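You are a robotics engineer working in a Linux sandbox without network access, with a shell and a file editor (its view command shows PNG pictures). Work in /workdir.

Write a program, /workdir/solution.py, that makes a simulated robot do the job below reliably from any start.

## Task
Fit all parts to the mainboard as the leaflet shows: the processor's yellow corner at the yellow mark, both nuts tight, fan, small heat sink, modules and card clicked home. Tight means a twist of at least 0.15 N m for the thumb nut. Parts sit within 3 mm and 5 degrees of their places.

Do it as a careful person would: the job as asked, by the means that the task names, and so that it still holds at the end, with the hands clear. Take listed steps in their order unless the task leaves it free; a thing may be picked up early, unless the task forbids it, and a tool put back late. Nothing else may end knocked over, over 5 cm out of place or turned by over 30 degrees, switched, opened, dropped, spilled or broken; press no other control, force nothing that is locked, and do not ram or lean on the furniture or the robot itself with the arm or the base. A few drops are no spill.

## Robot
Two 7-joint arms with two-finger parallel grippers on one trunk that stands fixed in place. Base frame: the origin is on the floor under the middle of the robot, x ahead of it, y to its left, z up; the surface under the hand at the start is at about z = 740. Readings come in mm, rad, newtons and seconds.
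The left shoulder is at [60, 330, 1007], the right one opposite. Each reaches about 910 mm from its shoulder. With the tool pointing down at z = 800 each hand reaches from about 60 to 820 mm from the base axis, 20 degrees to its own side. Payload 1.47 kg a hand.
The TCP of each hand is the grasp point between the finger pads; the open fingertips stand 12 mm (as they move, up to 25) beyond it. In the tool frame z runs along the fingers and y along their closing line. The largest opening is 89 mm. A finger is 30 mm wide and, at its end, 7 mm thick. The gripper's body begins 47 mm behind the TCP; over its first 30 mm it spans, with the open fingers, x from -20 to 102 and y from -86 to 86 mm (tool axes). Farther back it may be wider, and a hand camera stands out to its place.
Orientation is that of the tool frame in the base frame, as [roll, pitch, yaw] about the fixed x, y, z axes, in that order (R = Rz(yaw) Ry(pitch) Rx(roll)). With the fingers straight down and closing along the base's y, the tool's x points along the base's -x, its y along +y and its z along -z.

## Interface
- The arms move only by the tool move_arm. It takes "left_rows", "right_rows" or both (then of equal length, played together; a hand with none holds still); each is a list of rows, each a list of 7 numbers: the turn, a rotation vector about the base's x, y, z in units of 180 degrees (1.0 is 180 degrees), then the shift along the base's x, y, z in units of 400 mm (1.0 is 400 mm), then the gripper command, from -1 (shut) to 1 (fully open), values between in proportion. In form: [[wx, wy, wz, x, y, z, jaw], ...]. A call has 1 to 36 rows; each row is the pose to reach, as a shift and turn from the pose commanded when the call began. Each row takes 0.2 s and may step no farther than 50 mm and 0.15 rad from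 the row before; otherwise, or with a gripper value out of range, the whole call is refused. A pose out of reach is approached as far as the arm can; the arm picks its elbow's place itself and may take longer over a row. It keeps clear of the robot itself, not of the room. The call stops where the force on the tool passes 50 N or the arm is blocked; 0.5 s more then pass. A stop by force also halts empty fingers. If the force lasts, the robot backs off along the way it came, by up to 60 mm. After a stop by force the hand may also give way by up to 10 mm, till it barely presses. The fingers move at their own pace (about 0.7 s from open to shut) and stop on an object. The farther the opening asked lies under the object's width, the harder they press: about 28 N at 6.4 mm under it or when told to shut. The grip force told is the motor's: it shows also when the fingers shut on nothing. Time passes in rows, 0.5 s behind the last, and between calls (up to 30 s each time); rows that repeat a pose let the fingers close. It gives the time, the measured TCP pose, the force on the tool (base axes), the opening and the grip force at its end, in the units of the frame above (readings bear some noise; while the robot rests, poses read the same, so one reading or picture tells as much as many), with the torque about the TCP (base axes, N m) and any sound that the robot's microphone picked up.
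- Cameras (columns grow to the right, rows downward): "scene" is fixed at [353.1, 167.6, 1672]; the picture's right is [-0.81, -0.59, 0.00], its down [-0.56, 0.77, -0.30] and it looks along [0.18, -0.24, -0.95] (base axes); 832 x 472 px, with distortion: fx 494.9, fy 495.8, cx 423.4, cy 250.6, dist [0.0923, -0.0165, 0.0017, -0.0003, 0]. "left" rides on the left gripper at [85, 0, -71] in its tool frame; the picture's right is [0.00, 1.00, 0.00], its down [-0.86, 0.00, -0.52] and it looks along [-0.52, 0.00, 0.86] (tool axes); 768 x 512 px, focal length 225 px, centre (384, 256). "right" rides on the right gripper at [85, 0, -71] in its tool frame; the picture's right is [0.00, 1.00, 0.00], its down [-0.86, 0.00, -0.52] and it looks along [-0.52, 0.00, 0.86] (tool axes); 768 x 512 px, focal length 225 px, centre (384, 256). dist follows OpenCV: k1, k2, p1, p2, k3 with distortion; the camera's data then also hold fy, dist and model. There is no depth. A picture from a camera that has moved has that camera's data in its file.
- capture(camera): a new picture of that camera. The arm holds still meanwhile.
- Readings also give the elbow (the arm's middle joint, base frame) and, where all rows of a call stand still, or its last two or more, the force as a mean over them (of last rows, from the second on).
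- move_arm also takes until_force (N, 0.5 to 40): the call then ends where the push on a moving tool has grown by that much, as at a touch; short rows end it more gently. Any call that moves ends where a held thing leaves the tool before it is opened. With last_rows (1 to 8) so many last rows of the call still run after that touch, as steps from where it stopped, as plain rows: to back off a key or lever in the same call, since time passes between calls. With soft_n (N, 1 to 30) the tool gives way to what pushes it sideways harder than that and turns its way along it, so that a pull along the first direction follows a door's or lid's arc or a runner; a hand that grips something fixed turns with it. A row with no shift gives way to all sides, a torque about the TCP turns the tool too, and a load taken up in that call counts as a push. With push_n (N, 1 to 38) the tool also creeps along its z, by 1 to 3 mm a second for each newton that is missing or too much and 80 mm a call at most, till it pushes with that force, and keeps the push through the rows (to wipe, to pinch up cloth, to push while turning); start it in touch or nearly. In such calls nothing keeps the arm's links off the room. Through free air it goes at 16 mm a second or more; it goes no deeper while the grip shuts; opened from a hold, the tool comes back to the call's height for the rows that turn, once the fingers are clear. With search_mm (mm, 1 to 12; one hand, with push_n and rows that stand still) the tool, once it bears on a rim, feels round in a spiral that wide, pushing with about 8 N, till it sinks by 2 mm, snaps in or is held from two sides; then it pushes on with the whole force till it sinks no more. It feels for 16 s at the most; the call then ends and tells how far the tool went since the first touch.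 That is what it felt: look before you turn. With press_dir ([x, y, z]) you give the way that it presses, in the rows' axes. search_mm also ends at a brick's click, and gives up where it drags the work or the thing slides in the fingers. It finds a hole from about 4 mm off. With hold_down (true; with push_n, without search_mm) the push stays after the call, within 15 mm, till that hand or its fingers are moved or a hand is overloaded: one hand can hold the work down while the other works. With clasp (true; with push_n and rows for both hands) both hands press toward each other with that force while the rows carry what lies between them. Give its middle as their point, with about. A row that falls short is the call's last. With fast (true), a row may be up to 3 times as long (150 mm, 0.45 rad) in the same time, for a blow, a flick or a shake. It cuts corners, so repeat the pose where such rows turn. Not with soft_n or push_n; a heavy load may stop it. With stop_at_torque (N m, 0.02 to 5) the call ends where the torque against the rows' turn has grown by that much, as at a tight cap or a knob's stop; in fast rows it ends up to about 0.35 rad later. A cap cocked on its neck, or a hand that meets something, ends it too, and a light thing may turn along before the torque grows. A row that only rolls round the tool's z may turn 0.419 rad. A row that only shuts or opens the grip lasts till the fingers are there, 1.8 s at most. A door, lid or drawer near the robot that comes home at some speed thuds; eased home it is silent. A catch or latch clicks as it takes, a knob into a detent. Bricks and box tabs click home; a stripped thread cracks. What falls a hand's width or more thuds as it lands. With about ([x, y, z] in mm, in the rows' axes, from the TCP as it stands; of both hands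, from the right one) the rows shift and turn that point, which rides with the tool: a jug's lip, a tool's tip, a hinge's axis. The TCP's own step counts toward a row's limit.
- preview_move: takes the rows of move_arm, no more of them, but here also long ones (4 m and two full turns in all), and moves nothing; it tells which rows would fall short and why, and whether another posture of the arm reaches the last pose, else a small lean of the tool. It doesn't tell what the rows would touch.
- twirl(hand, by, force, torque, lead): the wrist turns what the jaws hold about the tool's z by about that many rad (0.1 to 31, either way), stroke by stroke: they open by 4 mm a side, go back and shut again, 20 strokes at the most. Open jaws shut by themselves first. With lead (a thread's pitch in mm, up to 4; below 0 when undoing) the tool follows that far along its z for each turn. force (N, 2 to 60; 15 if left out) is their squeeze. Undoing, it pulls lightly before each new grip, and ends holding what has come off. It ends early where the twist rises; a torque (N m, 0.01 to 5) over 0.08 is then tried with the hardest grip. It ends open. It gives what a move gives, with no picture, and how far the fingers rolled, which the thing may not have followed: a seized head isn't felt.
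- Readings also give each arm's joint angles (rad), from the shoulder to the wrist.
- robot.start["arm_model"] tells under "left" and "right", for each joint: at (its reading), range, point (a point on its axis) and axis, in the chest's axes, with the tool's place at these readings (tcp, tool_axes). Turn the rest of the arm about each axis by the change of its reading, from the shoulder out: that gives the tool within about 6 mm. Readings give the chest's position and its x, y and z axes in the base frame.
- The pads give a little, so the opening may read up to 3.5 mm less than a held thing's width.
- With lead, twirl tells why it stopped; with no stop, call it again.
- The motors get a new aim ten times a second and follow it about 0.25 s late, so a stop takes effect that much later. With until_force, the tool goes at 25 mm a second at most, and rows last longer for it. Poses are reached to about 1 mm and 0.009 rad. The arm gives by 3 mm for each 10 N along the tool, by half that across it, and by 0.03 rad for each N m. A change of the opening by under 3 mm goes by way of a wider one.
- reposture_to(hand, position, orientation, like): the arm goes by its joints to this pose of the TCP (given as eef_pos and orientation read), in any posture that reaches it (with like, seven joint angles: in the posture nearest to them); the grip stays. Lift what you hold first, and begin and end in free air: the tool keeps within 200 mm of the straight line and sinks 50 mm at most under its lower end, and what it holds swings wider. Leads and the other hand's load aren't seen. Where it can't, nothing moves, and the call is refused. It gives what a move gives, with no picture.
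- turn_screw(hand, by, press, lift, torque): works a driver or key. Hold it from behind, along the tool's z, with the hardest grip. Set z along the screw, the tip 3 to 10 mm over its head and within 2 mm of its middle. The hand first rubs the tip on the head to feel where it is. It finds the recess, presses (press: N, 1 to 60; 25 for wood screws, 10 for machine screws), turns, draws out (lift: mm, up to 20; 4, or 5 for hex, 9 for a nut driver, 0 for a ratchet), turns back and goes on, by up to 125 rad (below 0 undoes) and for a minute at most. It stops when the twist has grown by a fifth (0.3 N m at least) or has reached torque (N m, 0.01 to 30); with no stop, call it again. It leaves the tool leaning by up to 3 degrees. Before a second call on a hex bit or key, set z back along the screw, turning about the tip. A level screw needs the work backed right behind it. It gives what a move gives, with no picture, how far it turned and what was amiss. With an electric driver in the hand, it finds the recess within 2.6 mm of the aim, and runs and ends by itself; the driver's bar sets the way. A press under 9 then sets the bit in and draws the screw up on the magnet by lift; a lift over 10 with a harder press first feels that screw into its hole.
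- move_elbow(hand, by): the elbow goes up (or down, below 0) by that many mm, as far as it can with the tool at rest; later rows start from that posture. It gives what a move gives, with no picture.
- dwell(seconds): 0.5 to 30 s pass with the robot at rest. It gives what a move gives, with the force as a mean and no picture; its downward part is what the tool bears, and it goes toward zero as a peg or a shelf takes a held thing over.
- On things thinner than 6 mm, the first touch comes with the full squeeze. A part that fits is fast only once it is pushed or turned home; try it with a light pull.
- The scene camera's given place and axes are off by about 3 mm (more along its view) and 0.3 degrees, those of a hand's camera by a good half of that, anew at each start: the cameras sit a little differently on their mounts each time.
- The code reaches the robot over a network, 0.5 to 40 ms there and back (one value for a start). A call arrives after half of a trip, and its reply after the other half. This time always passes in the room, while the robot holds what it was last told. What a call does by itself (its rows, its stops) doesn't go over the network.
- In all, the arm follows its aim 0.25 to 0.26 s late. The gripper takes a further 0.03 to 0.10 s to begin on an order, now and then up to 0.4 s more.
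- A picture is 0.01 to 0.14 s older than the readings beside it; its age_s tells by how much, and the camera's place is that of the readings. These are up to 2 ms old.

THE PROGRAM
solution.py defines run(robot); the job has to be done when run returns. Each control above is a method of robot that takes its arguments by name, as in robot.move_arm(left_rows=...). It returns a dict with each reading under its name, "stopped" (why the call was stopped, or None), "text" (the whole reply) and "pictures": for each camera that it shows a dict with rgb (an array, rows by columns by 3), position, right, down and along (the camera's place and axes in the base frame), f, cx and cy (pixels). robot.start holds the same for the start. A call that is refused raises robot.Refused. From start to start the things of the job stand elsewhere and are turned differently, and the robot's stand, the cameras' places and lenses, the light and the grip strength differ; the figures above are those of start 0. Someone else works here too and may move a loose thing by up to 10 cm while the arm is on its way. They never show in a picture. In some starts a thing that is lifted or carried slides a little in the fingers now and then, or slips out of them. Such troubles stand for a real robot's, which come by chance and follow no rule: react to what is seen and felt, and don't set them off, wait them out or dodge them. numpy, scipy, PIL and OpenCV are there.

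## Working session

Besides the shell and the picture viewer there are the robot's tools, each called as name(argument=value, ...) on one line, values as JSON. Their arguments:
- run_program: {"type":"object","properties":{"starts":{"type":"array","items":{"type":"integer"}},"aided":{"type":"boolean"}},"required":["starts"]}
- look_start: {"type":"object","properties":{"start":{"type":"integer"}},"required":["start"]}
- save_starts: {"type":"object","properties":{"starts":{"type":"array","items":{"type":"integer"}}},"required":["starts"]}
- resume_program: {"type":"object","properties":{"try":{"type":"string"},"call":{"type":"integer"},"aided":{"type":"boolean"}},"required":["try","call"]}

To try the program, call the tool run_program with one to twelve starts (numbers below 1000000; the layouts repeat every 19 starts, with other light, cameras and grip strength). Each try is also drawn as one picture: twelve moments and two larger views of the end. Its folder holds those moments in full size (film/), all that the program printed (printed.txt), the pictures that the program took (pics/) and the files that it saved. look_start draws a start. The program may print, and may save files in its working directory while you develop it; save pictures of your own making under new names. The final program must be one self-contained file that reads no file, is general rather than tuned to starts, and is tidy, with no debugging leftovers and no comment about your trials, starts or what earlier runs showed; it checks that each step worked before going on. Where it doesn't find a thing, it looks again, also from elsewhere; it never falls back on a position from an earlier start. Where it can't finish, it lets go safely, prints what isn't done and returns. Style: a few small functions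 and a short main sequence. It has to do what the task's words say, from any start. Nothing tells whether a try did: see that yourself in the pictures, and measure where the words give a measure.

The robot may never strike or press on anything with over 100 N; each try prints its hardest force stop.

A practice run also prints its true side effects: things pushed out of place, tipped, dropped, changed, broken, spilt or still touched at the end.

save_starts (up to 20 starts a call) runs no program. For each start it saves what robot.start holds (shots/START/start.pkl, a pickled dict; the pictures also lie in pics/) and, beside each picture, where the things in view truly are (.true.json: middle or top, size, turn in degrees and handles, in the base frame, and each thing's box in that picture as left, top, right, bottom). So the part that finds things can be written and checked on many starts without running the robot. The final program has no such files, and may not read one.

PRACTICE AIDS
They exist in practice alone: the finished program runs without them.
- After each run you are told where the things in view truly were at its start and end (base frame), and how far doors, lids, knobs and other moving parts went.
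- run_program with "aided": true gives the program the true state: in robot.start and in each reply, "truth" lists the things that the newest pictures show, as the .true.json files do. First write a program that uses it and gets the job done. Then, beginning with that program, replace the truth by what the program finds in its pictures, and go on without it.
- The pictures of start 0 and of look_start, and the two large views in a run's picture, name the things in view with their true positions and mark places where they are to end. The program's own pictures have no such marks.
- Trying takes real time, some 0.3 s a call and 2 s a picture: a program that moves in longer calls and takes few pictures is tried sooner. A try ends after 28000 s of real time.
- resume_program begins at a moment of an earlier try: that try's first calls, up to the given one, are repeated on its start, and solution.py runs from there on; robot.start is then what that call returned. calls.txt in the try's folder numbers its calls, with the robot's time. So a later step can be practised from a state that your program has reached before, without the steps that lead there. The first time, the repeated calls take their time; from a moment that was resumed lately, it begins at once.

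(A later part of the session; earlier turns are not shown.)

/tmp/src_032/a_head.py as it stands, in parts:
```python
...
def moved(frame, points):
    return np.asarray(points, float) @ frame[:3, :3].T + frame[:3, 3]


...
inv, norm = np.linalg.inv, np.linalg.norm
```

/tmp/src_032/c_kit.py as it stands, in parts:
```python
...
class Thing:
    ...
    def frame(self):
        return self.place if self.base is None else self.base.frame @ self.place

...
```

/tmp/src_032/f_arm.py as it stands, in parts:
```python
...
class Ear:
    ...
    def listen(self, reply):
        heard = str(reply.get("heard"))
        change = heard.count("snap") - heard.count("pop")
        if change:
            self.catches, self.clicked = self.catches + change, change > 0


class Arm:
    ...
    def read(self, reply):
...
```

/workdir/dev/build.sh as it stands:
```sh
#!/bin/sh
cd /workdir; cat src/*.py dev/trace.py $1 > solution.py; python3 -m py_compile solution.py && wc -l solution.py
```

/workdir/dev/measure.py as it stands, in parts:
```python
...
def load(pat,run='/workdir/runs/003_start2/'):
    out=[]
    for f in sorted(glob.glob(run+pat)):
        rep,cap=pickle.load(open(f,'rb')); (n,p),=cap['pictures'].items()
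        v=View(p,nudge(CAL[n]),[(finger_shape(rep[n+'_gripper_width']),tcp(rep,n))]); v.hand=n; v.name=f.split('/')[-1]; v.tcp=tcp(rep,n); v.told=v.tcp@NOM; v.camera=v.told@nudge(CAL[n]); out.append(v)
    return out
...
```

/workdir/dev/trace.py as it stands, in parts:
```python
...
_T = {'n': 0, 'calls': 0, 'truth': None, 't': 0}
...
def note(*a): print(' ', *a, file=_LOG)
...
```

View /tmp/o.png

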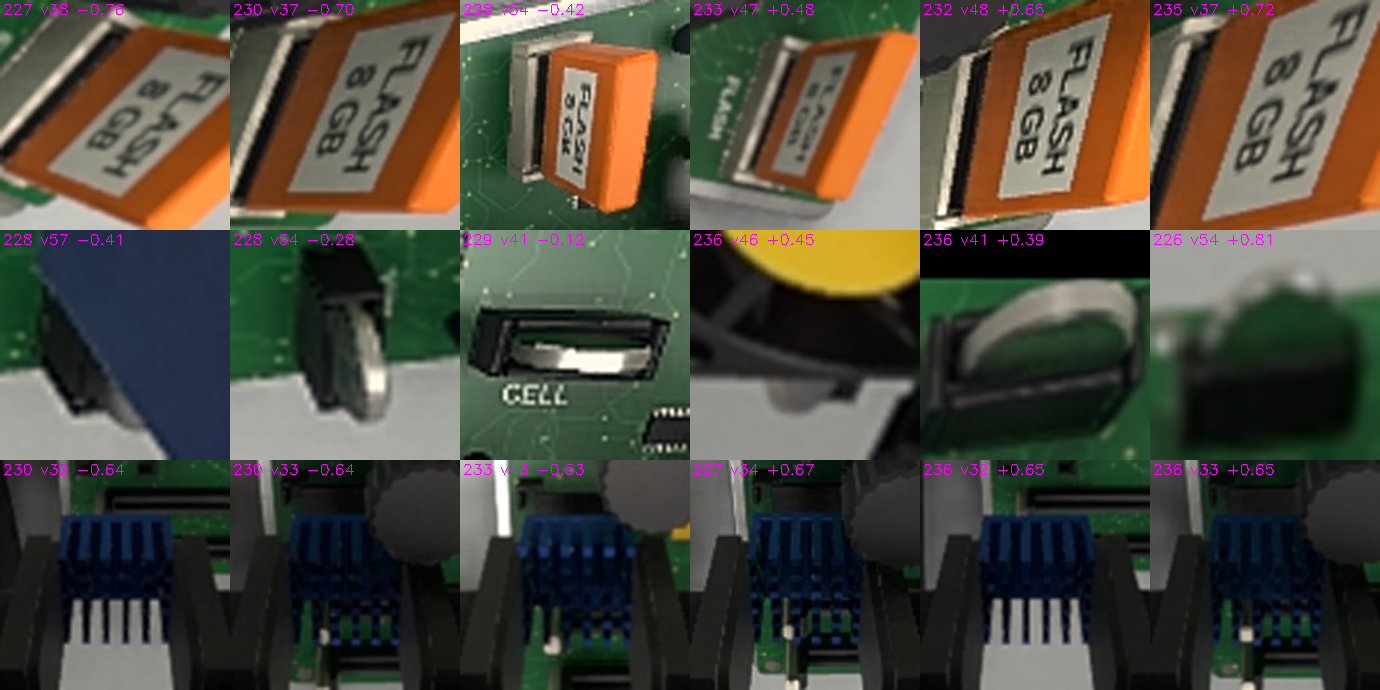

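View /tmp/l.png

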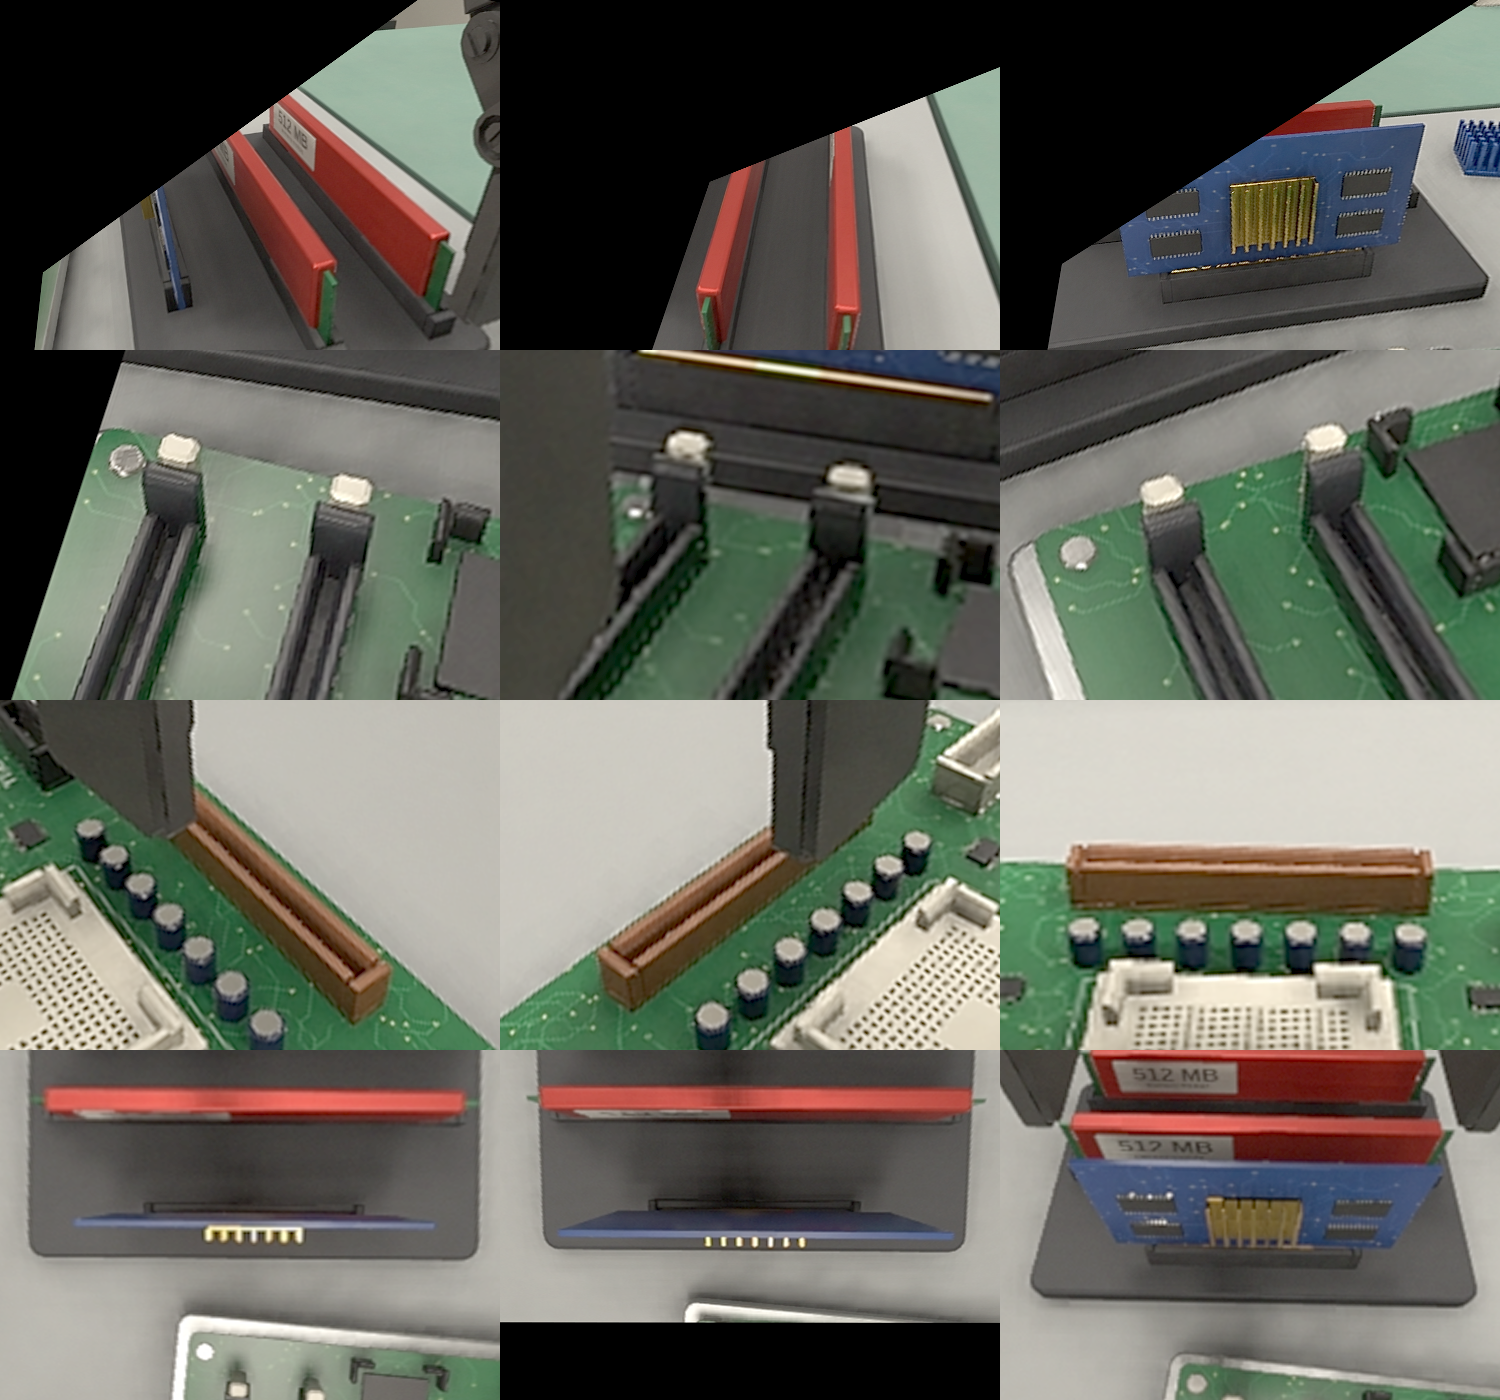

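```bash
cd /workdir; export OMP_NUM_THREADS=1; cat > /tmp/t2.py <<'E'
import glob,pickle,collections,numpy as np
out=collections.defaultdict(list)
for d in sorted(glob.glob('/workdir/runs/0[12]*')):
    fs=sorted(glob.glob(d+'/v*.pkl'))
    if not fs: continue
    seen={}
    for f in fs[-8:]:
        p=pickle.load(open(f,'rb'))
        th=p.get('truth')
        if not th or not p.get('things'): continue
        th=th['things'] if isinstance(th,dict) else th
        for n,fr,base in p['things']:
            if base!='mainboard': continue
            key=n.replace('first ','').replace('second ','')
            c=[t for t in th if t['name'] in (key,'processor '+key) and np.linalg.norm(np.array(t['centre'])[:2]-fr[:2,3])<8]
            if c: seen[n]=c[0].get('tilt')
    for n,t in seen.items(): out[n].append(t)
for n,t in out.items(): print(n,sorted(collections.Counter(t).items(),key=str))
E
python3 /tmp/t2.py; awk '/===== small/,/lost the small/' runs/032_start237/log.txt | grep -vE 'rel |truth-est|held $|judge mainb|^ *$' | sed -E 's/ q7.* st [0-9]+//; s/\{.*\}//; s/\] \[[^]]*\] f/] f/' | head -48 | cut -c1-150
```

```text
processor [(0, 97), (5, 1)]
large heat sink [(0, 51), (1, 40), (3, 1)]
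first thumb nut [(0, 54)]
second thumb nut [(0, 50)]
fan [(0, 44), (1, 37), (3, 1)]
small heat sink [(0, 59)]
flash module [(0, 29), (1, 26), (2, 1), (4, 2)]
clock cell [(0, 33), (13, 1), (135, 1), (153, 1), (23, 2), (45, 1), (5, 2)]
video card [(0, 7), (1, 22), (2, 4), (3, 1)]
first memory module [(0, 7), (1, 18), (2, 1), (4, 3), (7, 1)]
second memory module [(0, 2), (1, 3), (3, 1)]
  ===== small heat sink
  plan small heat sink 17.0 [l 9.0 w26 tip [-3.4  0.  14.9] tilt 30 st 609 tw 28] [l 8.0 w26 tip [-3.4  0.  14.9] tilt 30 st 407 tw 37]
  #351 563s l cross n21  at [753.1  -6.3 814.3] e [-0.2 -1.2 -1.1] f [-0.4  0.4 -0.7] w 36.8  
  #353 look v035
  judge small heat sink [791.  -12.3 740. ] yaw -22.3 tilt [0. 0.] moved [  0.1  -1.1  -0.   -0.    0.  -13.1] edges 0.46 like 0.72
  plan small heat sink 16.9 [l 8.9 w26 tip [-3.4  0.  14.9] tilt 30 st 605 tw 5] [l 8.0 w26 tip [-3.4  0.  14.9] tilt 30 st 407 tw 37]
  #354 567s l cross n8  at [756.6   3.6 816.3] e [1.  1.4 0.9] f [ 0.2 -0.3 -0.4] w 36.8  
  #356 look v036
  judge small heat sink [788.8 -10.8 740. ] yaw -22.7 tilt [0. 0.] moved [-2.6  0.5 -0.  -0.  -0.  -0.4] edges 0.50 like 0.65
  #357 570s l take n2  at [761.9   0.4 798.7] e [-0.8  0.3  0.6] f [ 0.1  0.2 -0.2] w 36.8  
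  #358 572s l take n8  at [774.1  -5.8 775.9] e [-0.1 -1.1 -0.5] f [-0.2  0.   0.4] w 36.8  
  #359 572s l take n1  at [774.3  -4.9 776.2] e [ 0.1 -0.8 -0.5] f [ 0.3 -0.3  0.3] w 36.8  
  #360 573s l take n1  at [773.2  -4.7 776. ] e [-1.1 -0.3 -0.5] f [-0.2  0.2  0.1] w 25.9  
  #361 575s l pick n5  at [774.8  -4.4 797.2] e [1.  0.1 0.9] f [-0.6 -0.2  1.2] w 25.9  
  #362 577s l cross n10  at [596.   91.8 869.8] e [1.1 0.7 1.3] f [-0.4 -0.1  0. ] w 25.9  
  #364 look v037
  judge small heat sink [611.7  90.9 824.6] yaw -1.8 tilt [-0.2  0. ] moved [ 0.  -0.  -8.8  0.   0.  -0. ] edges 0.31 like 0.67
  judge small heat sink [611.7  90.9 824.3] yaw -1.8 tilt [-0.2  0. ] moved [ 0.  -0.  -5.1  0.   0.  -0. ] edges 0.35 like 0.67
  #366 581s l line_up n3  at [594.6  90.5 807.8] e [-0.1 -0.2 -1.7] f [ 0.1 -0.1 -0.2] w 25.9  
  #368 look v038
  judge small heat sink [610.2  89.9 763.6] yaw -1.8 tilt [-0.2  0. ] moved [ 0.  -0.  -7.9  0.   0.  -0. ] edges 0.35 like 0.67
  judge small heat sink [610.2  89.9 763.5] yaw -1.8 tilt [-0.2  0. ] moved [ 0. -0. -4. -0.  0. -0.] edges 0.38 like 0.67
  #369 584s l insert n3  at [594.3  90.5 801. ] e [-0.2 -0.3 -0.5] f [-0.2  0.5 -0.6] w 25.9  
  #370 585s l insert n7  at [594.5  90.8 797.8] e [0.  0.  5.3] f [0.5 1.1 0.5] w 25.9  stopped in row 5 (left hand): the force on the tool changed 
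  #371 586s l press n1  at [594.   90.9 797.7] e [-0.5  0.2  1.1] f [ 0.8 -1.1  1.6] w 25.9  
  #372 587s l press n1  at [594.   91.1 797.8] e [-0.5  0.5  2. ] f [-0.5  1.1  3.9] w 25.9  
  #373 588s l press n1  at [594.   91.1 797.5] e [-0.4  0.5  2.1] f [-1.6  0.4  4.9] w 25.9  
  #374 588s l press n1  at [593.8  90.7 796.4] e [-0.5  0.1  1.3] f [-2.1  1.5  6.4] w 25.9  
  #375 589s l press n1  at [593.5  90.9 795.1] e [-0.7  0.3  0.7] f [-4.5  1.7  8.1] w 25.9  
  #376 590s l press n1  at [593.8  90.4 794. ] e [-0.2 -0.2  0.5] f [-3.8  2.6  7.3] w 25.9  
  #377 591s l press n1  at [594.   90.4 793.6] e [ 0.1 -0.3  1.1] f [-3.   2.5  8. ] w 25.9  
  #378 591s l press n1  at [594.   90.  793.4] e [ 0.2 -0.8  1.7] f [-3.5  2.4  8.9] w 25.9  
  #379 592s l press n1  at [594.1  90.  792.8] e [ 0.3 -0.9  1.6] f [-2.4  1.9  8.4] w 25.9  
  #380 593s l press n1  at [594.1  90.1 792.5] e [ 0.4 -0.8  1.9] f [-2.7  2.4  9.1] w 25.9  
  #381 594s l press n1  at [594.1  90.1 792.3] e [ 0.4 -0.9  2.1] f [-3.   0.9 10.5] w 25.9  
  RESULT insert small heat sink [ 0.1 -0.6 -1. ] False
  #382 594s l unload n1  at [594.2  90.2 792.4] e [ 0.6 -0.5 -0.3] f [-2.9  0.4  9.1] w 25.9  
  #383 595s l unload n1  at [594.3  90.2 792.4] e [ 0.7 -0.3 -1.4] f [-1.4 -0.6  7.3] w 25.9  
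  #384 596s l unload n1  at [594.3  90.2 792.5] e [ 0.5 -0.2 -1.4] f [-2.  -0.3  6.9] w 25.9  
  #385 596s l unload n1  at [593.9  90.4 792.5] e [ 0.1  0.1 -1.4] f [ 0.5 -1.1  4.3] w 25.9  
  #386 614s l coax n2  at [588.5  91.1 789.2] e [-5.4  0.8 -4.2] f [-0.4  0.1  7.8] w 25.9  stopped in row 2 (left hand): it sank and bears again, or 
  RESULT insert small heat sink [-4.7  0.5 -3.7] False
  #387 614s l unload n1  at [588.4  91.2 791. ] e [-0.1  0.1 -0.5] f [-0.2  0.2 -0.2] w 25.9  
  #388 616s l place n6  at [589.2  91.  814.6] e [ 0.8 -0.1 -1.7] f [ 0.4 -0.4  0.7] w 25.9  
  #389 617s l line_up n2  at [594.9  91.2 809.1] e [ 0.4  0.4 -0.4] f [-1.1  0.1 -1. ] w 25.9  
  #391 look v039
  judge small heat sink [610.9  90.9 774. ] yaw -2.5 tilt [0.2 0.5] moved [ 0.5  0.2  1.  -0.1  0.4 -0.3] edges 0.42 like 0.50
  judge small heat sink [610.7  91.4 769.2] yaw -2.3 tilt [0.1 0.2] moved [ 0.2  0.7  0.2 -0.2  0.1 -0.1] edges 0.26 like 0.52
```

```bash
cd /workdir; export OMP_NUM_THREADS=1; cat > /tmp/t2.py <<'E'
import glob,pickle,collections,numpy as np
for d in sorted(glob.glob('/workdir/runs/0[12]*')):
    fs=sorted(glob.glob(d+'/v*.pkl'))
    seen=collections.defaultdict(list)
    for f in fs[-8:]:
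        p=pickle.load(open(f,'rb'))
        th=p.get('truth')
        if not th or not p.get('things'): continue
        th=th['things'] if isinstance(th,dict) else th
        for n,fr,base in p['things']:
            if base!='mainboard': continue
            key=n.replace('first ','').replace('second ','')
            c=[t for t in th if t['name'] in (key,'processor '+key) and np.linalg.norm(np.array(t['centre'])[:2]-fr[:2,3])<8]
            if c: seen[n].append(c[0].get('tilt'))
    for n,t in seen.items():
        if t[-1]>=3:
            L=open(d+'/log.txt').read()
            print(d[14:],n,t,'induced' if 'induced '+n in L else '', 'lost' if 'lost the '+n in L else '', 'stopped' if 'RESULT stopped' in L else '')
E
python3 /tmp/t2.py; grep -h 'plan clock' runs/02[78]*/log.txt runs/032*/log.txt | sed -E 's/.*(tilt [0-9]+).*(tilt [0-9]+).*/\1 \2/' | sort | uniq -c
```

```text
010_start4 first memory module [1, 1, 1, 1, 4]   
012_start13 first memory module [1, 1, 1, 1, 1, 1, 4]   
012_start13 second memory module [3]   
012_start2 first memory module [0, 0, 0, 0, 0, 7]   
013_start103 processor [5, 5, 5, 5, 5, 5, 5, 5]  lost stopped
019_start131 video card [3, 3, 3, 3, 3, 3]   
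019_start133 clock cell [5, 5, 5, 5, 5, 5, 5, 5]   
021_start136 first memory module [4, 4, 4]   
025_start177 flash module [4, 4, 4, 4, 4, 4, 4, 4] induced lost stopped
025_start179 flash module [4, 4, 4, 4, 4, 4, 4, 4] induced lost stopped
025_start179 clock cell [153, 153, 153, 153, 153, 153, 153, 153] induced lost stopped
025_start182 clock cell [23, 23, 23, 23, 23, 23, 23, 23] induced lost stopped
026_start185 clock cell [5, 5, 5, 5, 5, 5, 5, 5] induced lost 
026_start187 clock cell [135, 135, 135, 135, 135, 135, 135, 135] induced lost 
026_start188 clock cell [45, 45, 45, 45, 45, 45, 45, 45] induced lost stopped
026_start191 clock cell [23, 23, 23, 23, 23, 23, 23, 23] induced lost 
026_start192 clock cell [13, 13, 13, 13, 13, 13, 13, 13] induced lost 
029_start223 large heat sink [3, 3, 3, 3, 3, 3, 3, 3] induced lost stopped
029_start223 fan [3, 3, 3, 3, 3, 3, 3, 3] induced lost stopped
      8 tilt 0 tilt 0
      2 tilt 30 tilt 30
     27 tilt 5 tilt 5
```

```bash
cd /workdir; cat > dev/audit.py <<'E'


def _audit(bench, tag, cameras):
    seen = {}
    for camera in cameras:
        cap = bench.arms[0].robot.capture(camera=camera); _T['calls'] += 1; bench.ear.listen(cap)
        th = cap.get('truth') or []
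        for t in (th['things'] if isinstance(th, dict) else th):
            seen[t['name'], *t['centre']] = t
    out = []
    for part in bench.parts:
        if part.base is not bench.board: continue
        key = part.name.replace('first ', '').replace('second ', '')
        mid = moved(bench.board.frame @ part.seat, part.shape.middle)
        c = [t for t in seen.values() if t['name'] in (key, 'processor ' + key) and norm((mid - t['centre'])[:2]) < 10]
        if c:
            d = (np.array(c[0]['centre']) - mid) @ bench.board.frame[:3, :3]
            out.append(f"{part.name[:2]}{key[:3]}:{c[0].get('tilt')}" + (f"({d[1]:+.1f})" if part.slotted else ''))
    note('AUDIT', tag, *out)
_secure0, _run0 = secure, run
def secure(bench, fitted):
    _secure0(bench, fitted)
    if fitted[-1].slotted: _audit(bench, fitted[-1].name[:9], ('left', 'right'))
def run(robot):
    _run0(robot)
    _audit(_T['bench'], 'end', ('scene', 'left', 'right'))
E
dev/build.sh dev/audit.py; awk '/===== first mem/,0' runs/032_start230/log.txt | grep -vE 'rel |truth-est|held $|judge (mainb|card h)|^ *$|look' | sed -E 's/ q7.* st [0-9]+//; s/\{.*\}//' | grep -vE ' (take|cross|pick) ' | cut -c1-170 | awk '/ press /{n++; last=$0; next} n{print "   ..." n " presses"; print last; n=0} {print}'
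```

```text
1787 solution.py
  ===== first memory module
  plan first memory module 6.7 [l 3.1 w6 tip [ 0.   0.  14.2] tilt 2 st 417 tw 24] [l 3.6 w6 tip [ 0.   0.  14.2] tilt 0 st 506 tw -58]
  judge first memory module [509.6 141.5 747.9] yaw 0.3 tilt [ 2.5 -0.3] moved [ 0.2 -0.8 -0.   0.5 -0.3  0. ] edges 0.96 like 0.62
  judge first memory module [521.4 -21.9 832.2] yaw -94.9 tilt [0.2 0.1] moved [ 0.  -0.  -0.4  0.   0.   0. ] edges 0.69 like 0.46
  judge first memory module [521.4 -21.9 832.2] yaw -94.9 tilt [0.2 0.1] moved [-0.  -0.   3.6  0.   0.   0. ] edges 0.67 like 0.46
  #461 692s l line_up n3  at [521.4 -20.4 821.5] e [-0.6  0.1 -0.9] [ 0.2 -0.1 -0.1] f [ 0.5  0.2 -0.2] w 6.7  
  judge first memory module [521.5 -21.  782.7] yaw -94.9 tilt [0.2 0.1] moved [ 0.  -0.  -0.1  0.   0.   0. ] edges 0.71 like 0.36
  judge first memory module [521.5 -21.  782.4] yaw -94.9 tilt [0.2 0.1] moved [-0.  -0.   3.6  0.   0.   0. ] edges 0.68 like 0.36
  #464 694s l insert n3  at [521.4 -20.5 814.6] e [-0.7  0.2  0.1] [ 0.2 -0.1 -0. ] f [-0.8 -0.4 -0.6] w 6.7  
  #465 697s l insert n14  at [523.2 -21.1 805.8] e [ 1.1 -0.4 10.3] [ 0.2  0.  -0. ] f [ 1.2 -0.8 -0.9] w 6.7  stopped in row 9 (left hand): the force on the tool changed
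   ...15 presses
  #480 708s l press n1  at [522.1 -21.  797.1] e [ 0.6 -0.6  1. ] [0.3 0.1 0.1] f [-0.5  0.6 12.3] w 6.7  
  heard snap 5
   ...1 presses
  #481 708s l press n1  at [522.3 -20.8 795.5] e [ 0.7 -0.5  0.2] [0.2 0.1 0. ] f [-2.6  0.7 13. ] w 6.7 snap 
  RESULT insert first memory module [ 0.4 -0.3 -1. ] True
  #482 709s l unload n1  at [522.2 -20.7 795.5] e [ 0.5 -0.2 -3.8] [0.1 0.1 0. ] f [ 2.2 -4.5  4.9] w 6.7  
  #483 710s l unload n1  at [522.2 -20.7 795.5] e [-0.2  0.4 -1.5] [0. 0. 0.] f [ 2.3 -3.1  2.7] w 6.7  
  #484 711s l unload n1  at [522.2 -20.7 795.5] e [-0.3  0.5 -1.7] [-0.1  0.1 -0. ] f [ 3.2 -4.   1. ] w 6.7  
  #485 711s l unload n1  at [522.3 -20.7 795.5] e [-0.3  0.6 -1.3] [-0.1 -0.1 -0.1] f [ 2.6 -2.5  1.5] w 6.7  
  #486 712s l unload n1  at [522.3 -20.7 795.5] e [-0.4  0.6 -1.2] [-0.2 -0.   0. ] f [ 2.3 -3.8  0.7] w 6.7  
  #488 714s l let_go n1  at [521.8 -19.  794. ] e [-0.7  2.  -2.2] [-0.1 -0.   0. ] f [-0.2 -0.2  0. ] w 12.8  
  #489 716s l let_go n5  at [522.  -18.1 824.7] e [0.2 0.8 0.7] [-0.  0. -0.] f [-0.4  0.  -0.2] w 12.8  
  #490 716s l let_go n2  at [521.8 -17.9 839.9] e [-0.   0.7  0.6] [0. 0. 0.] f [-0.7  0.1  0.1] w 12.8  
  ===== first memory module
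  ===== second memory module
  plan second memory module 8.8 [l 5.3 w6 tip [ 0.   0.  14.2] tilt 2 st 403 tw 20] [l 3.4 w6 tip [ 0.   0.  14.2] tilt 0 st 486 tw -56]
  judge second memory module [509.5 177.  748. ] yaw 0.6 tilt [ 1.6 -0.3] moved [ 0.2  0.4 -0.  -0.4 -0.3  0.1] edges 0.88 like 0.58
  judge second memory module [497.6 -19.3 832.8] yaw -95.0 tilt [-0.1 -0. ] moved [-0.   0.   0.4 -0.  -0.   0. ] edges 0.61 like 0.41
  judge second memory module [497.6 -19.3 832.5] yaw -95.0 tilt [-0.1 -0. ] moved [-0.   0.   4.1 -0.  -0.   0. ] edges 0.69 like 0.41
  #501 735s l line_up n3  at [498.8 -20.1 822.7] e [ 0.5 -0.3  0.6] [-0.1  0.  -0.2] f [0.  0.7 0.3] w 6.3  
  judge second memory module [498.6 -19.4 784.2] yaw -94.9 tilt [-0.2 -0. ] moved [ 0.  0. -0. -0.  0.  0.] edges 0.63 like 0.40
  judge second memory module [498.7 -19.4 784.2] yaw -94.9 tilt [-0.2 -0. ] moved [-0.  0.  4. -0. -0.  0.] edges 0.64 like 0.40
  #504 738s l insert n3  at [497.5 -20.5 814.4] e [-0.6 -0.5  0.3] [-0.2  0.   0. ] f [ 0.4 -0.6 -0.5] w 6.3  
  #505 740s l insert n14  at [498.5 -20.5 806.3] e [ 0.4 -0.5 11.2] [-0.1  0.2 -0.1] f [ 0.2 -0.9 -1.1] w 6.3  stopped in row 8 (left hand): the force on the tool changed
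   ...17 presses
  #522 752s l press n1  at [498.  -20.1 799.6] e [ 0.5 -0.6  2.7] [ 0.1  0.  -0. ] f [-0.6  1.7 18.9] w 6.3  
  heard snap 6
   ...1 presses
  #523 753s l press n1  at [497.9 -20.2 795.7] e [ 0.3 -0.8 -1.1] [ 0.  0. -0.] f [-1.6 -0.2 14. ] w 6.3 snap 
  RESULT insert second memory module [ 0.1 -0.5 -0.4] True
  #524 754s l unload n1  at [497.9 -20.2 795.7] e [ 0.3 -0.5 -4.8] [ 0.  0. -0.] f [ 1.1 -2.1  7.7] w 6.3  
        joints [ 0.31  0.56  0.41  1.86 -0.3   0.78 -0.79] text 
  #525 755s l unload n1  at [497.9 -20.2 795.7] e [-0.1  0.2 -2.3] [-0.1  0.   0. ] f [ 2.3 -4.1  4.2] w 6.3  
  #526 755s l unload n1  at [497.9 -20.2 795.8] e [-0.2  0.4 -2.5] [-0.1  0.   0. ] f [ 4.4 -4.4  1.3] w 6.3  
  #527 756s l unload n1  at [497.9 -20.2 795.8] e [-0.5  0.6 -1.9] [-0.2 -0.  -0. ] f [ 2.7 -3.2  1.5] w 6.3  
  #528 757s l unload n1  at [497.9 -20.2 795.8] e [-0.5  0.6 -1.6] [-0.1 -0.  -0. ] f [ 3.2 -3.1  1.6] w 6.3  
  #529 758s l let_go n1  at [497.9 -20.1 795.7] e [-0.3  0.5 -1.1] [-0.1  0.  -0. ] f [-0.  -0.4 -0.1] w 12.8  
  #531 761s l let_go n5  at [495.8 -18.  823.8] e [-2.2  2.2 -2.5] [-0.2 -0.4  0. ] f [-0.1 -0.3  0. ] w 12.8  
  #532 762s l let_go n2  at [495.9 -19.6 839.5] e [ 0.1 -1.6  0.7] [-0. -0. -0.] f [ 0.1 -0.2 -0.5] w 12.8  
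  ===== second memory module
```

run_program(starts=[227,230,233,238,239,240,241,242], aided=true)

```text
start 227: the program ran to its end; ended at 1036 s after 664 calls; force stops 0; side effects: none; picture: runs/033_start227/film.png
truly, at the start (base frame, mm): mainboard middle [561.0, -38.0, 762.0], turned -91.0 degrees; processor middle [454.0, -224.0, 761.0], turned -70.0 degrees; large heat sink middle [719.0, -234.0, 755.0], turned -43.0 degrees; clock cell middle [502.0, -205.0, 758.0], turned -70.0 degrees; thumb nut middle [465.0, -278.0, 764.0], turned -70.0 degrees; thumb nut middle [508.0, -262.0, 764.0], turned -70.0 degrees; processor fan middle [723.0, 146.0, 747.0], turned 35.0 degrees; small heat sink middle [638.0, 106.0, 749.0], turned -59.0 degrees; flash module middle [554.0, -213.0, 767.0], turned -70.0 degrees; video card middle [504.0, 105.0, 777.0], turned -3.0 degrees; memory module middle [508.0, 178.0, 764.0], turned -3.0 degrees; memory module middle [506.0, 143.0, 764.0], turned -3.0 degrees; blue plug middle [591.0, -334.0, 746.0], turned -90.0 degrees; parts holder middle [504.0, -232.0, 751.0], turned -70.0 degrees; blue plug middle [591.0, -412.0, 746.0], turned -90.0 degrees; blue lead middle [468.0, -373.0, 742.0]
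truly, at the end (base frame, mm): mainboard middle [561.0, -38.0, 762.0], turned -91.0 degrees; large heat sink middle [578.0, -38.0, 782.0], turned 89.0 degrees; clock cell middle [620.0, 30.0, 766.0], turned -91.0 degrees; thumb nut middle [580.0, 12.0, 789.0], turned -141.0 degrees; thumb nut middle [578.0, -88.0, 790.0], turned -53.0 degrees; processor fan middle [578.0, -38.0, 800.0], turned -1.0 degrees; small heat sink middle [547.0, 29.0, 766.0], turned -1.0 degrees; flash module middle [617.0, -107.0, 776.0], turned 88.0 degrees; video card middle [630.0, -39.0, 786.0], turned -91.0 degrees; memory module middle [494.0, -36.0, 773.0], turned -91.0 degrees; memory module middle [518.0, -37.0, 773.0], turned -91.0 degrees; blue lead middle [468.0, -373.0, 742.0]; large red button middle [508.0, 410.0, 755.0], turned -90.0 degrees; parts holder middle [503.0, -231.0, 751.0], turned -70.0 degrees; large blue button middle [508.0, 470.0, 755.0], turned -90.0 degrees; large green button middle [568.0, 410.0, 755.0], turned -90.0 degrees
Looking again, because the second memory module slipped out of the fingers.
Looking again, because the second memory module slipped out of the fingers.
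Looking again, because the second memory module had to be pushed free.
All parts are fitted, the nuts are tight and 6 catches hold.

start 230: the program ran to its end; ended at 775 s after 563 calls; force stops 0; side effects: none; picture: runs/033_start230/film.png
truly, at the start (base frame, mm): mainboard middle [565.0, -25.0, 762.0], turned -95.0 degrees; processor middle [424.0, -167.0, 761.0], turned -95.0 degrees; large heat sink middle [636.0, -233.0, 755.0], turned -84.0 degrees; clock cell middle [476.0, -170.0, 758.0], turned -95.0 degrees; thumb nut middle [411.0, -220.0, 764.0], turned -95.0 degrees; thumb nut middle [457.0, -224.0, 764.0], turned -95.0 degrees; processor fan middle [717.0, 125.0, 747.0], turned -82.0 degrees; small heat sink middle [637.0, 175.0, 749.0], turned 163.0 degrees; flash module middle [519.0, -199.0, 767.0], turned -95.0 degrees; video card middle [509.0, 103.0, 777.0], turned 0.0 degrees; memory module middle [510.0, 176.0, 764.0], turned 0.0 degrees; memory module middle [510.0, 141.0, 764.0], turned 0.0 degrees; parts holder middle [465.0, -195.0, 751.0], turned -95.0 degrees; card holder middle [510.0, 141.0, 749.0], turned -90.0 degrees; blue lead middle [468.0, -373.0, 742.0]; blue plug middle [591.0, -334.0, 746.0], turned -90.0 degrees
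truly, at the end (base frame, mm): mainboard middle [565.0, -26.0, 762.0], turned -96.0 degrees; large heat sink middle [582.0, -26.0, 782.0], turned -95.0 degrees; clock cell middle [629.0, 37.0, 766.0], turned -95.0 degrees; thumb nut middle [587.0, 22.0, 789.0], turned 5.0 degrees; thumb nut middle [578.0, -77.0, 790.0], turned 91.0 degrees; processor fan middle [582.0, -26.0, 799.0], turned -96.0 degrees; small heat sink middle [556.0, 42.0, 766.0], turned -96.0 degrees; flash module middle [616.0, -99.0, 776.0], turned -95.0 degrees; video card middle [634.0, -32.0, 786.0], turned -96.0 degrees; memory module middle [498.0, -19.0, 773.0], turned -96.0 degrees; memory module middle [523.0, -22.0, 773.0], turned -96.0 degrees; blue lead middle [468.0, -373.0, 742.0]; large red button middle [508.0, 410.0, 755.0], turned -90.0 degrees; parts holder middle [465.0, -194.0, 751.0], turned -95.0 degrees; large blue button middle [508.0, 470.0, 755.0], turned -90.0 degrees; large green button middle [568.0, 410.0, 755.0], turned -90.0 degrees
All parts are fitted, the nuts are tight and 6 catches hold.

start 233: the program ran to its end; ended at 1195 s after 755 calls; force stops 0; side effects: none; picture: runs/033_start233/film.png
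truly, at the start (base frame, mm): mainboard middle [559.0, -33.0, 762.0], turned -99.0 degrees; processor middle [484.0, -184.0, 761.0], turned -88.0 degrees; large heat sink middle [698.0, -228.0, 755.0], turned 131.0 degrees; clock cell middle [536.0, -181.0, 758.0], turned -88.0 degrees; thumb nut middle [477.0, -238.0, 764.0], turned -88.0 degrees; thumb nut middle [523.0, -237.0, 764.0], turned -88.0 degrees; processor fan middle [618.0, 135.0, 747.0], turned 126.0 degrees; small heat sink middle [738.0, 63.0, 749.0], turned -83.0 degrees; flash module middle [583.0, -205.0, 767.0], turned -88.0 degrees; video card middle [481.0, 105.0, 777.0], turned -1.0 degrees; memory module middle [482.0, 178.0, 764.0], turned -1.0 degrees; memory module middle [482.0, 143.0, 764.0], turned -1.0 degrees; card holder middle [482.0, 143.0, 749.0], turned -91.0 degrees; parts holder middle [529.0, -207.0, 751.0], turned -88.0 degrees; blue lead middle [468.0, -373.0, 742.0]; blue plug middle [591.0, -334.0, 746.0], turned -90.0 degrees
truly, at the end (base frame, mm): mainboard middle [558.0, -33.0, 762.0], turned -98.0 degrees; large heat sink middle [576.0, -36.0, 782.0], turned 82.0 degrees; clock cell middle [625.0, 25.0, 766.0], turned -98.0 degrees; thumb nut middle [583.0, 14.0, 789.0], turned -120.0 degrees; thumb nut middle [569.0, -85.0, 790.0], turned -89.0 degrees; processor fan middle [576.0, -36.0, 800.0], turned 82.0 degrees; small heat sink middle [553.0, 34.0, 766.0], turned -99.0 degrees; flash module middle [606.0, -109.0, 776.0], turned -98.0 degrees; video card middle [627.0, -43.0, 786.0], turned -98.0 degrees; memory module middle [492.0, -23.0, 773.0], turned -98.0 degrees; memory module middle [516.0, -27.0, 774.0], turned -98.0 degrees; blue lead middle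 [468.0, -373.0, 742.0]; large red button middle [508.0, 410.0, 755.0], turned -90.0 degrees; parts holder middle [530.0, -207.0, 751.0], turned -88.0 degrees; large blue button middle [508.0, 470.0, 755.0], turned -90.0 degrees; large green button middle [568.0, 410.0, 755.0], turned -90.0 degrees
Looking again, because the processor slipped out of the fingers.
Looking again, because the processor slipped out of the fingers.
Looking again, because the processor had to be pushed free.
Looking again, because the fingers missed the processor.
Looking again, because the fingers missed the small heat sink.
All parts are fitted, the nuts are tight and 6 catches hold.

start 238: the program ran to its end; ended at 801 s after 608 calls; force stops 0; side effects: none; picture: runs/033_start238/film.png
truly, at the start (base frame, mm): mainboard middle [597.0, 58.0, 762.0], turned -86.0 degrees; processor middle [504.0, -95.0, 761.0], turned -84.0 degrees; large heat sink middle [756.0, 6.0, 755.0], turned 107.0 degrees; clock cell middle [556.0, -87.0, 758.0], turned -84.0 degrees; thumb nut middle [502.0, -149.0, 764.0], turned -84.0 degrees; thumb nut middle [548.0, -144.0, 764.0], turned -84.0 degrees; processor fan middle [771.0, 231.0, 747.0], turned 26.0 degrees; small heat sink middle [783.0, 167.0, 749.0], turned 2.0 degrees; flash module middle [604.0, -108.0, 767.0], turned -84.0 degrees; video card middle [601.0, 214.0, 777.0], turned -8.0 degrees; memory module middle [611.0, 286.0, 764.0], turned -8.0 degrees; memory module middle [606.0, 251.0, 764.0], turned -8.0 degrees; card holder middle [606.0, 252.0, 749.0], turned -98.0 degrees; parts holder middle [551.0, -114.0, 751.0], turned -84.0 degrees; large red button middle [558.0, 510.0, 755.0], turned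 -90.0 degrees; large green button middle [618.0, 510.0, 755.0], turned -90.0 degrees
truly, at the end (base frame, mm): mainboard middle [597.0, 58.0, 762.0], turned -86.0 degrees; large heat sink middle [614.0, 59.0, 782.0], turned 94.0 degrees; clock cell middle [650.0, 131.0, 766.0], turned -86.0 degrees; thumb nut middle [611.0, 109.0, 789.0], turned -150.0 degrees; thumb nut middle [619.0, 10.0, 790.0], turned 97.0 degrees; processor fan middle [614.0, 59.0, 800.0], turned 4.0 degrees; small heat sink middle [577.0, 123.0, 766.0], turned 4.0 degrees; flash module middle [660.0, -6.0, 776.0], turned -86.0 degrees; video card middle [666.0, 63.0, 786.0], turned -86.0 degrees; memory module middle [529.0, 53.0, 773.0], turned -86.0 degrees; memory module middle [554.0, 55.0, 774.0], turned -86.0 degrees; blue lead middle [517.0, -273.0, 742.0]; red lead middle [517.0, -388.0, 742.0]; card holder middle [606.0, 250.0, 749.0], turned -98.0 degrees; blue plug middle [640.0, -312.0, 746.0], turned -90.0 degrees; red plug middle [640.0, -349.0, 746.0], turned -90.0 degrees
All parts are fitted, the nuts are tight and 6 catches hold.

start 239: the program ran to its end; ended at 1000 s after 648 calls; force stops 0; side effects: none; picture: runs/033_start239/film.png
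truly, at the start (base frame, mm): mainboard middle [597.0, -83.0, 762.0], turned -98.0 degrees; processor middle [423.0, -249.0, 761.0], turned -96.0 degrees; large heat sink middle [739.0, -269.0, 755.0], turned -98.0 degrees; clock cell middle [474.0, -252.0, 758.0], turned -96.0 degrees; thumb nut middle [409.0, -302.0, 764.0], turned -96.0 degrees; thumb nut middle [455.0, -307.0, 764.0], turned -96.0 degrees; processor fan middle [733.0, 116.0, 747.0], turned 38.0 degrees; small heat sink middle [753.0, -22.0, 749.0], turned 71.0 degrees; flash module middle [518.0, -282.0, 767.0], turned -96.0 degrees; video card middle [581.0, 59.0, 777.0], turned -4.0 degrees; memory module middle [586.0, 132.0, 764.0], turned -4.0 degrees; memory module middle [584.0, 97.0, 764.0], turned -4.0 degrees; card holder middle [584.0, 97.0, 749.0], turned -94.0 degrees; parts holder middle [464.0, -277.0, 751.0], turned -96.0 degrees; blue lead middle [468.0, -423.0, 742.0]; large red button middle [508.0, 360.0, 755.0], turned -90.0 degrees
truly, at the end (base frame, mm): mainboard middle [595.0, -81.0, 762.0], turned -97.0 degrees; large heat sink middle [614.0, -83.0, 782.0], turned -97.0 degrees; clock cell middle [661.0, -20.0, 766.0], turned -96.0 degrees; thumb nut middle [619.0, -34.0, 789.0], turned 177.0 degrees; thumb nut middle [607.0, -133.0, 790.0], turned -27.0 degrees; processor fan middle [614.0, -82.0, 799.0], turned -7.0 degrees; small heat sink middle [588.0, -14.0, 766.0], turned 83.0 degrees; flash module middle [645.0, -156.0, 776.0], turned -97.0 degrees; video card middle [664.0, -89.0, 787.0], turned -96.0 degrees; memory module middle [529.0, -74.0, 773.0], turned -97.0 degrees; memory module middle [553.0, -76.0, 773.0], turned -97.0 degrees; parts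 holder middle [464.0, -277.0, 751.0], turned -96.0 degrees; large red button middle [508.0, 360.0, 755.0], turned -90.0 degrees; blue lead middle [468.0, -423.0, 742.0]; large blue button middle [508.0, 420.0, 755.0], turned -90.0 degrees; large green button middle [568.0, 360.0, 755.0], turned -90.0 degrees
Looking again, because the first thumb nut slipped out of the fingers.
Looking again, because the small heat sink slipped out of the fingers.
Looking again, because the second memory module slipped out of the fingers.
Looking again, because the second memory module had to be pushed free.
All parts are fitted, the nuts are tight and 6 catches hold.

start 240: the program ran to its end; ended at 1007 s after 712 calls; force stops 0; side effects: none; picture: runs/033_start240/film.png
truly, at the start (base frame, mm): mainboard middle [566.0, -16.0, 762.0], turned -90.0 degrees; processor middle [457.0, -175.0, 761.0], turned -78.0 degrees; large heat sink middle [676.0, -199.0, 755.0], turned -92.0 degrees; clock cell middle [508.0, -162.0, 758.0], turned -78.0 degrees; thumb nut middle [460.0, -230.0, 764.0], turned -78.0 degrees; thumb nut middle [505.0, -220.0, 764.0], turned -78.0 degrees; processor fan middle [732.0, 124.0, 747.0], turned 153.0 degrees; small heat sink middle [736.0, 17.0, 749.0], turned -45.0 degrees; flash module middle [558.0, -179.0, 767.0], turned -78.0 degrees; video card middle [521.0, 105.0, 777.0], turned -3.0 degrees; memory module middle [525.0, 178.0, 764.0], turned -3.0 degrees; memory module middle [523.0, 143.0, 764.0], turned -3.0 degrees; blue plug middle [591.0, -334.0, 746.0], turned -90.0 degrees; parts holder middle [505.0, -190.0, 751.0], turned -78.0 degrees; blue plug middle [591.0, -412.0, 746.0], turned -90.0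 degrees; card holder middle [523.0, 144.0, 749.0], turned -93.0 degrees
truly, at the end (base frame, mm): mainboard middle [565.0, -17.0, 762.0], turned -89.0 degrees; large heat sink middle [583.0, -17.0, 782.0], turned -89.0 degrees; clock cell middle [622.0, 52.0, 766.0], turned -89.0 degrees; thumb nut middle [583.0, 33.0, 789.0], turned -147.0 degrees; thumb nut middle [584.0, -67.0, 790.0], turned 163.0 degrees; processor fan middle [583.0, -17.0, 800.0], turned -179.0 degrees; small heat sink middle [550.0, 49.0, 766.0], turned 0.0 degrees; flash module middle [624.0, -85.0, 776.0], turned -90.0 degrees; video card middle [635.0, -16.0, 787.0], turned -89.0 degrees; memory module middle [498.0, -18.0, 773.0], turned -89.0 degrees; memory module middle [523.0, -17.0, 773.0], turned -90.0 degrees; blue lead middle [468.0, -373.0, 742.0]; large red button middle [508.0, 410.0, 755.0], turned -90.0 degrees; parts holder middle [504.0, -189.0, 751.0], turned -78.0 degrees; large blue button middle [508.0, 470.0, 755.0], turned -90.0 degrees; blue plug middle [591.0, -334.0, 746.0], turned -90.0 degrees
Looking again, because the processor slipped out of the fingers.
Looking again, because the fan slipped out of the fingers.
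All parts are fitted, the nuts are tight and 6 catches hold.

start 241: the program ran to its end; ended at 756 s after 554 calls; force stops 0; side effects: none; picture: runs/033_start241/film.png
truly, at the start (base frame, mm): mainboard middle [550.0, -37.0, 762.0], turned -94.0 degrees; processor middle [499.0, -203.0, 761.0], turned -82.0 degrees; large heat sink middle [712.0, -212.0, 755.0], turned 175.0 degrees; clock cell middle [550.0, -194.0, 758.0], turned -82.0 degrees; thumb nut middle [498.0, -257.0, 764.0], turned -82.0 degrees; thumb nut middle [544.0, -251.0, 764.0], turned -82.0 degrees; processor fan middle [730.0, 156.0, 747.0], turned 87.0 degrees; small heat sink middle [605.0, 147.0, 749.0], turned -134.0 degrees; flash module middle [599.0, -213.0, 767.0], turned -82.0 degrees; video card middle [465.0, 106.0, 777.0], turned 5.0 degrees; memory module middle [460.0, 179.0, 764.0], turned 5.0 degrees; memory module middle [462.0, 144.0, 764.0], turned 5.0 degrees; card holder middle [462.0, 144.0, 749.0], turned -85.0 degrees; parts holder middle [546.0, -221.0, 751.0], turned -82.0 degrees; blue lead middle [468.0, -373.0, 742.0]; blue plug middle [591.0, -334.0, 746.0], turned -90.0 degrees
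truly, at the end (base frame, mm): mainboard middle [549.0, -37.0, 762.0], turned -94.0 degrees; large heat sink middle [567.0, -37.0, 782.0], turned -94.0 degrees; clock cell middle [611.0, 27.0, 767.0], turned -94.0 degrees; thumb nut middle [571.0, 12.0, 789.0], turned -24.0 degrees; thumb nut middle [564.0, -88.0, 790.0], turned 60.0 degrees; processor fan middle [567.0, -37.0, 799.0], turned 86.0 degrees; small heat sink middle [539.0, 30.0, 766.0], turned -94.0 degrees; flash module middle [603.0, -109.0, 776.0], turned -94.0 degrees; video card middle [619.0, -41.0, 786.0], turned -94.0 degrees; memory module middle [483.0, -33.0, 774.0], turned -94.0 degrees; memory module middle [507.0, -34.0, 773.0], turned -94.0 degrees; blue lead middle [468.0, -373.0, 742.0]; large red button middle [508.0, 410.0, 755.0], turned -90.0 degrees; large blue button middle [508.0, 470.0, 755.0], turned -90.0 degrees; parts holder middle [546.0, -220.0, 751.0], turned -82.0 degrees; large green button middle [568.0, 410.0, 755.0], turned -90.0 degrees
All parts are fitted, the nuts are tight and 6 catches hold.

start 242: the program ran to its end; ended at 880 s after 637 calls; force stops 0; side effects: none; picture: runs/033_start242/film.png
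truly, at the start (base frame, mm): mainboard middle [582.0, 7.0, 762.0], turned -89.0 degrees; processor middle [461.0, -139.0, 761.0], turned -94.0 degrees; large heat sink middle [712.0, -128.0, 755.0], turned -178.0 degrees; clock cell middle [513.0, -141.0, 758.0], turned -94.0 degrees; thumb nut middle [449.0, -193.0, 764.0], turned -94.0 degrees; thumb nut middle [495.0, -196.0, 764.0], turned -94.0 degrees; processor fan middle [630.0, 191.0, 747.0], turned -52.0 degrees; small heat sink middle [737.0, 21.0, 749.0], turned -42.0 degrees; flash module middle [557.0, -169.0, 767.0], turned -94.0 degrees; video card middle [455.0, 154.0, 777.0], turned -10.0 degrees; memory module middle [468.0, 226.0, 764.0], turned -10.0 degrees; memory module middle [462.0, 192.0, 764.0], turned -10.0 degrees; parts holder middle [503.0, -166.0, 751.0], turned -94.0 degrees; card holder middle [462.0, 192.0, 749.0], turned -100.0 degrees; blue lead middle [467.0, -323.0, 742.0]; blue plug middle [590.0, -284.0, 746.0], turned -90.0 degrees
truly, at the end (base frame, mm): mainboard middle [581.0, 7.0, 762.0], turned -89.0 degrees; large heat sink middle [598.0, 7.0, 782.0], turned -89.0 degrees; clock cell middle [637.0, 77.0, 766.0], turned -88.0 degrees; thumb nut middle [598.0, 57.0, 789.0], turned -154.0 degrees; thumb nut middle [600.0, -43.0, 790.0], turned 116.0 degrees; processor fan middle [598.0, 7.0, 800.0], turned -89.0 degrees; small heat sink middle [564.0, 73.0, 766.0], turned 1.0 degrees; flash module middle [640.0, -60.0, 776.0], turned -89.0 degrees; video card middle [650.0, 9.0, 786.0], turned -88.0 degrees; memory module middle [514.0, 5.0, 773.0], turned -89.0 degrees; memory module middle [538.0, 6.0, 773.0], turned -89.0 degrees; blue lead middle [467.0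, -323.0, 742.0]; red lead middle [467.0, -438.0, 742.0]; card holder middle [461.0, 191.0, 749.0], turned -100.0 degrees; large red button middle [508.0, 460.0, 755.0], turned -90.0 degrees; parts holder middle [504.0, -166.0, 751.0], turned -94.0 degrees
Looking again, because the processor slipped out of the fingers.
All parts are fitted, the nuts are tight and 6 catches hold.
```

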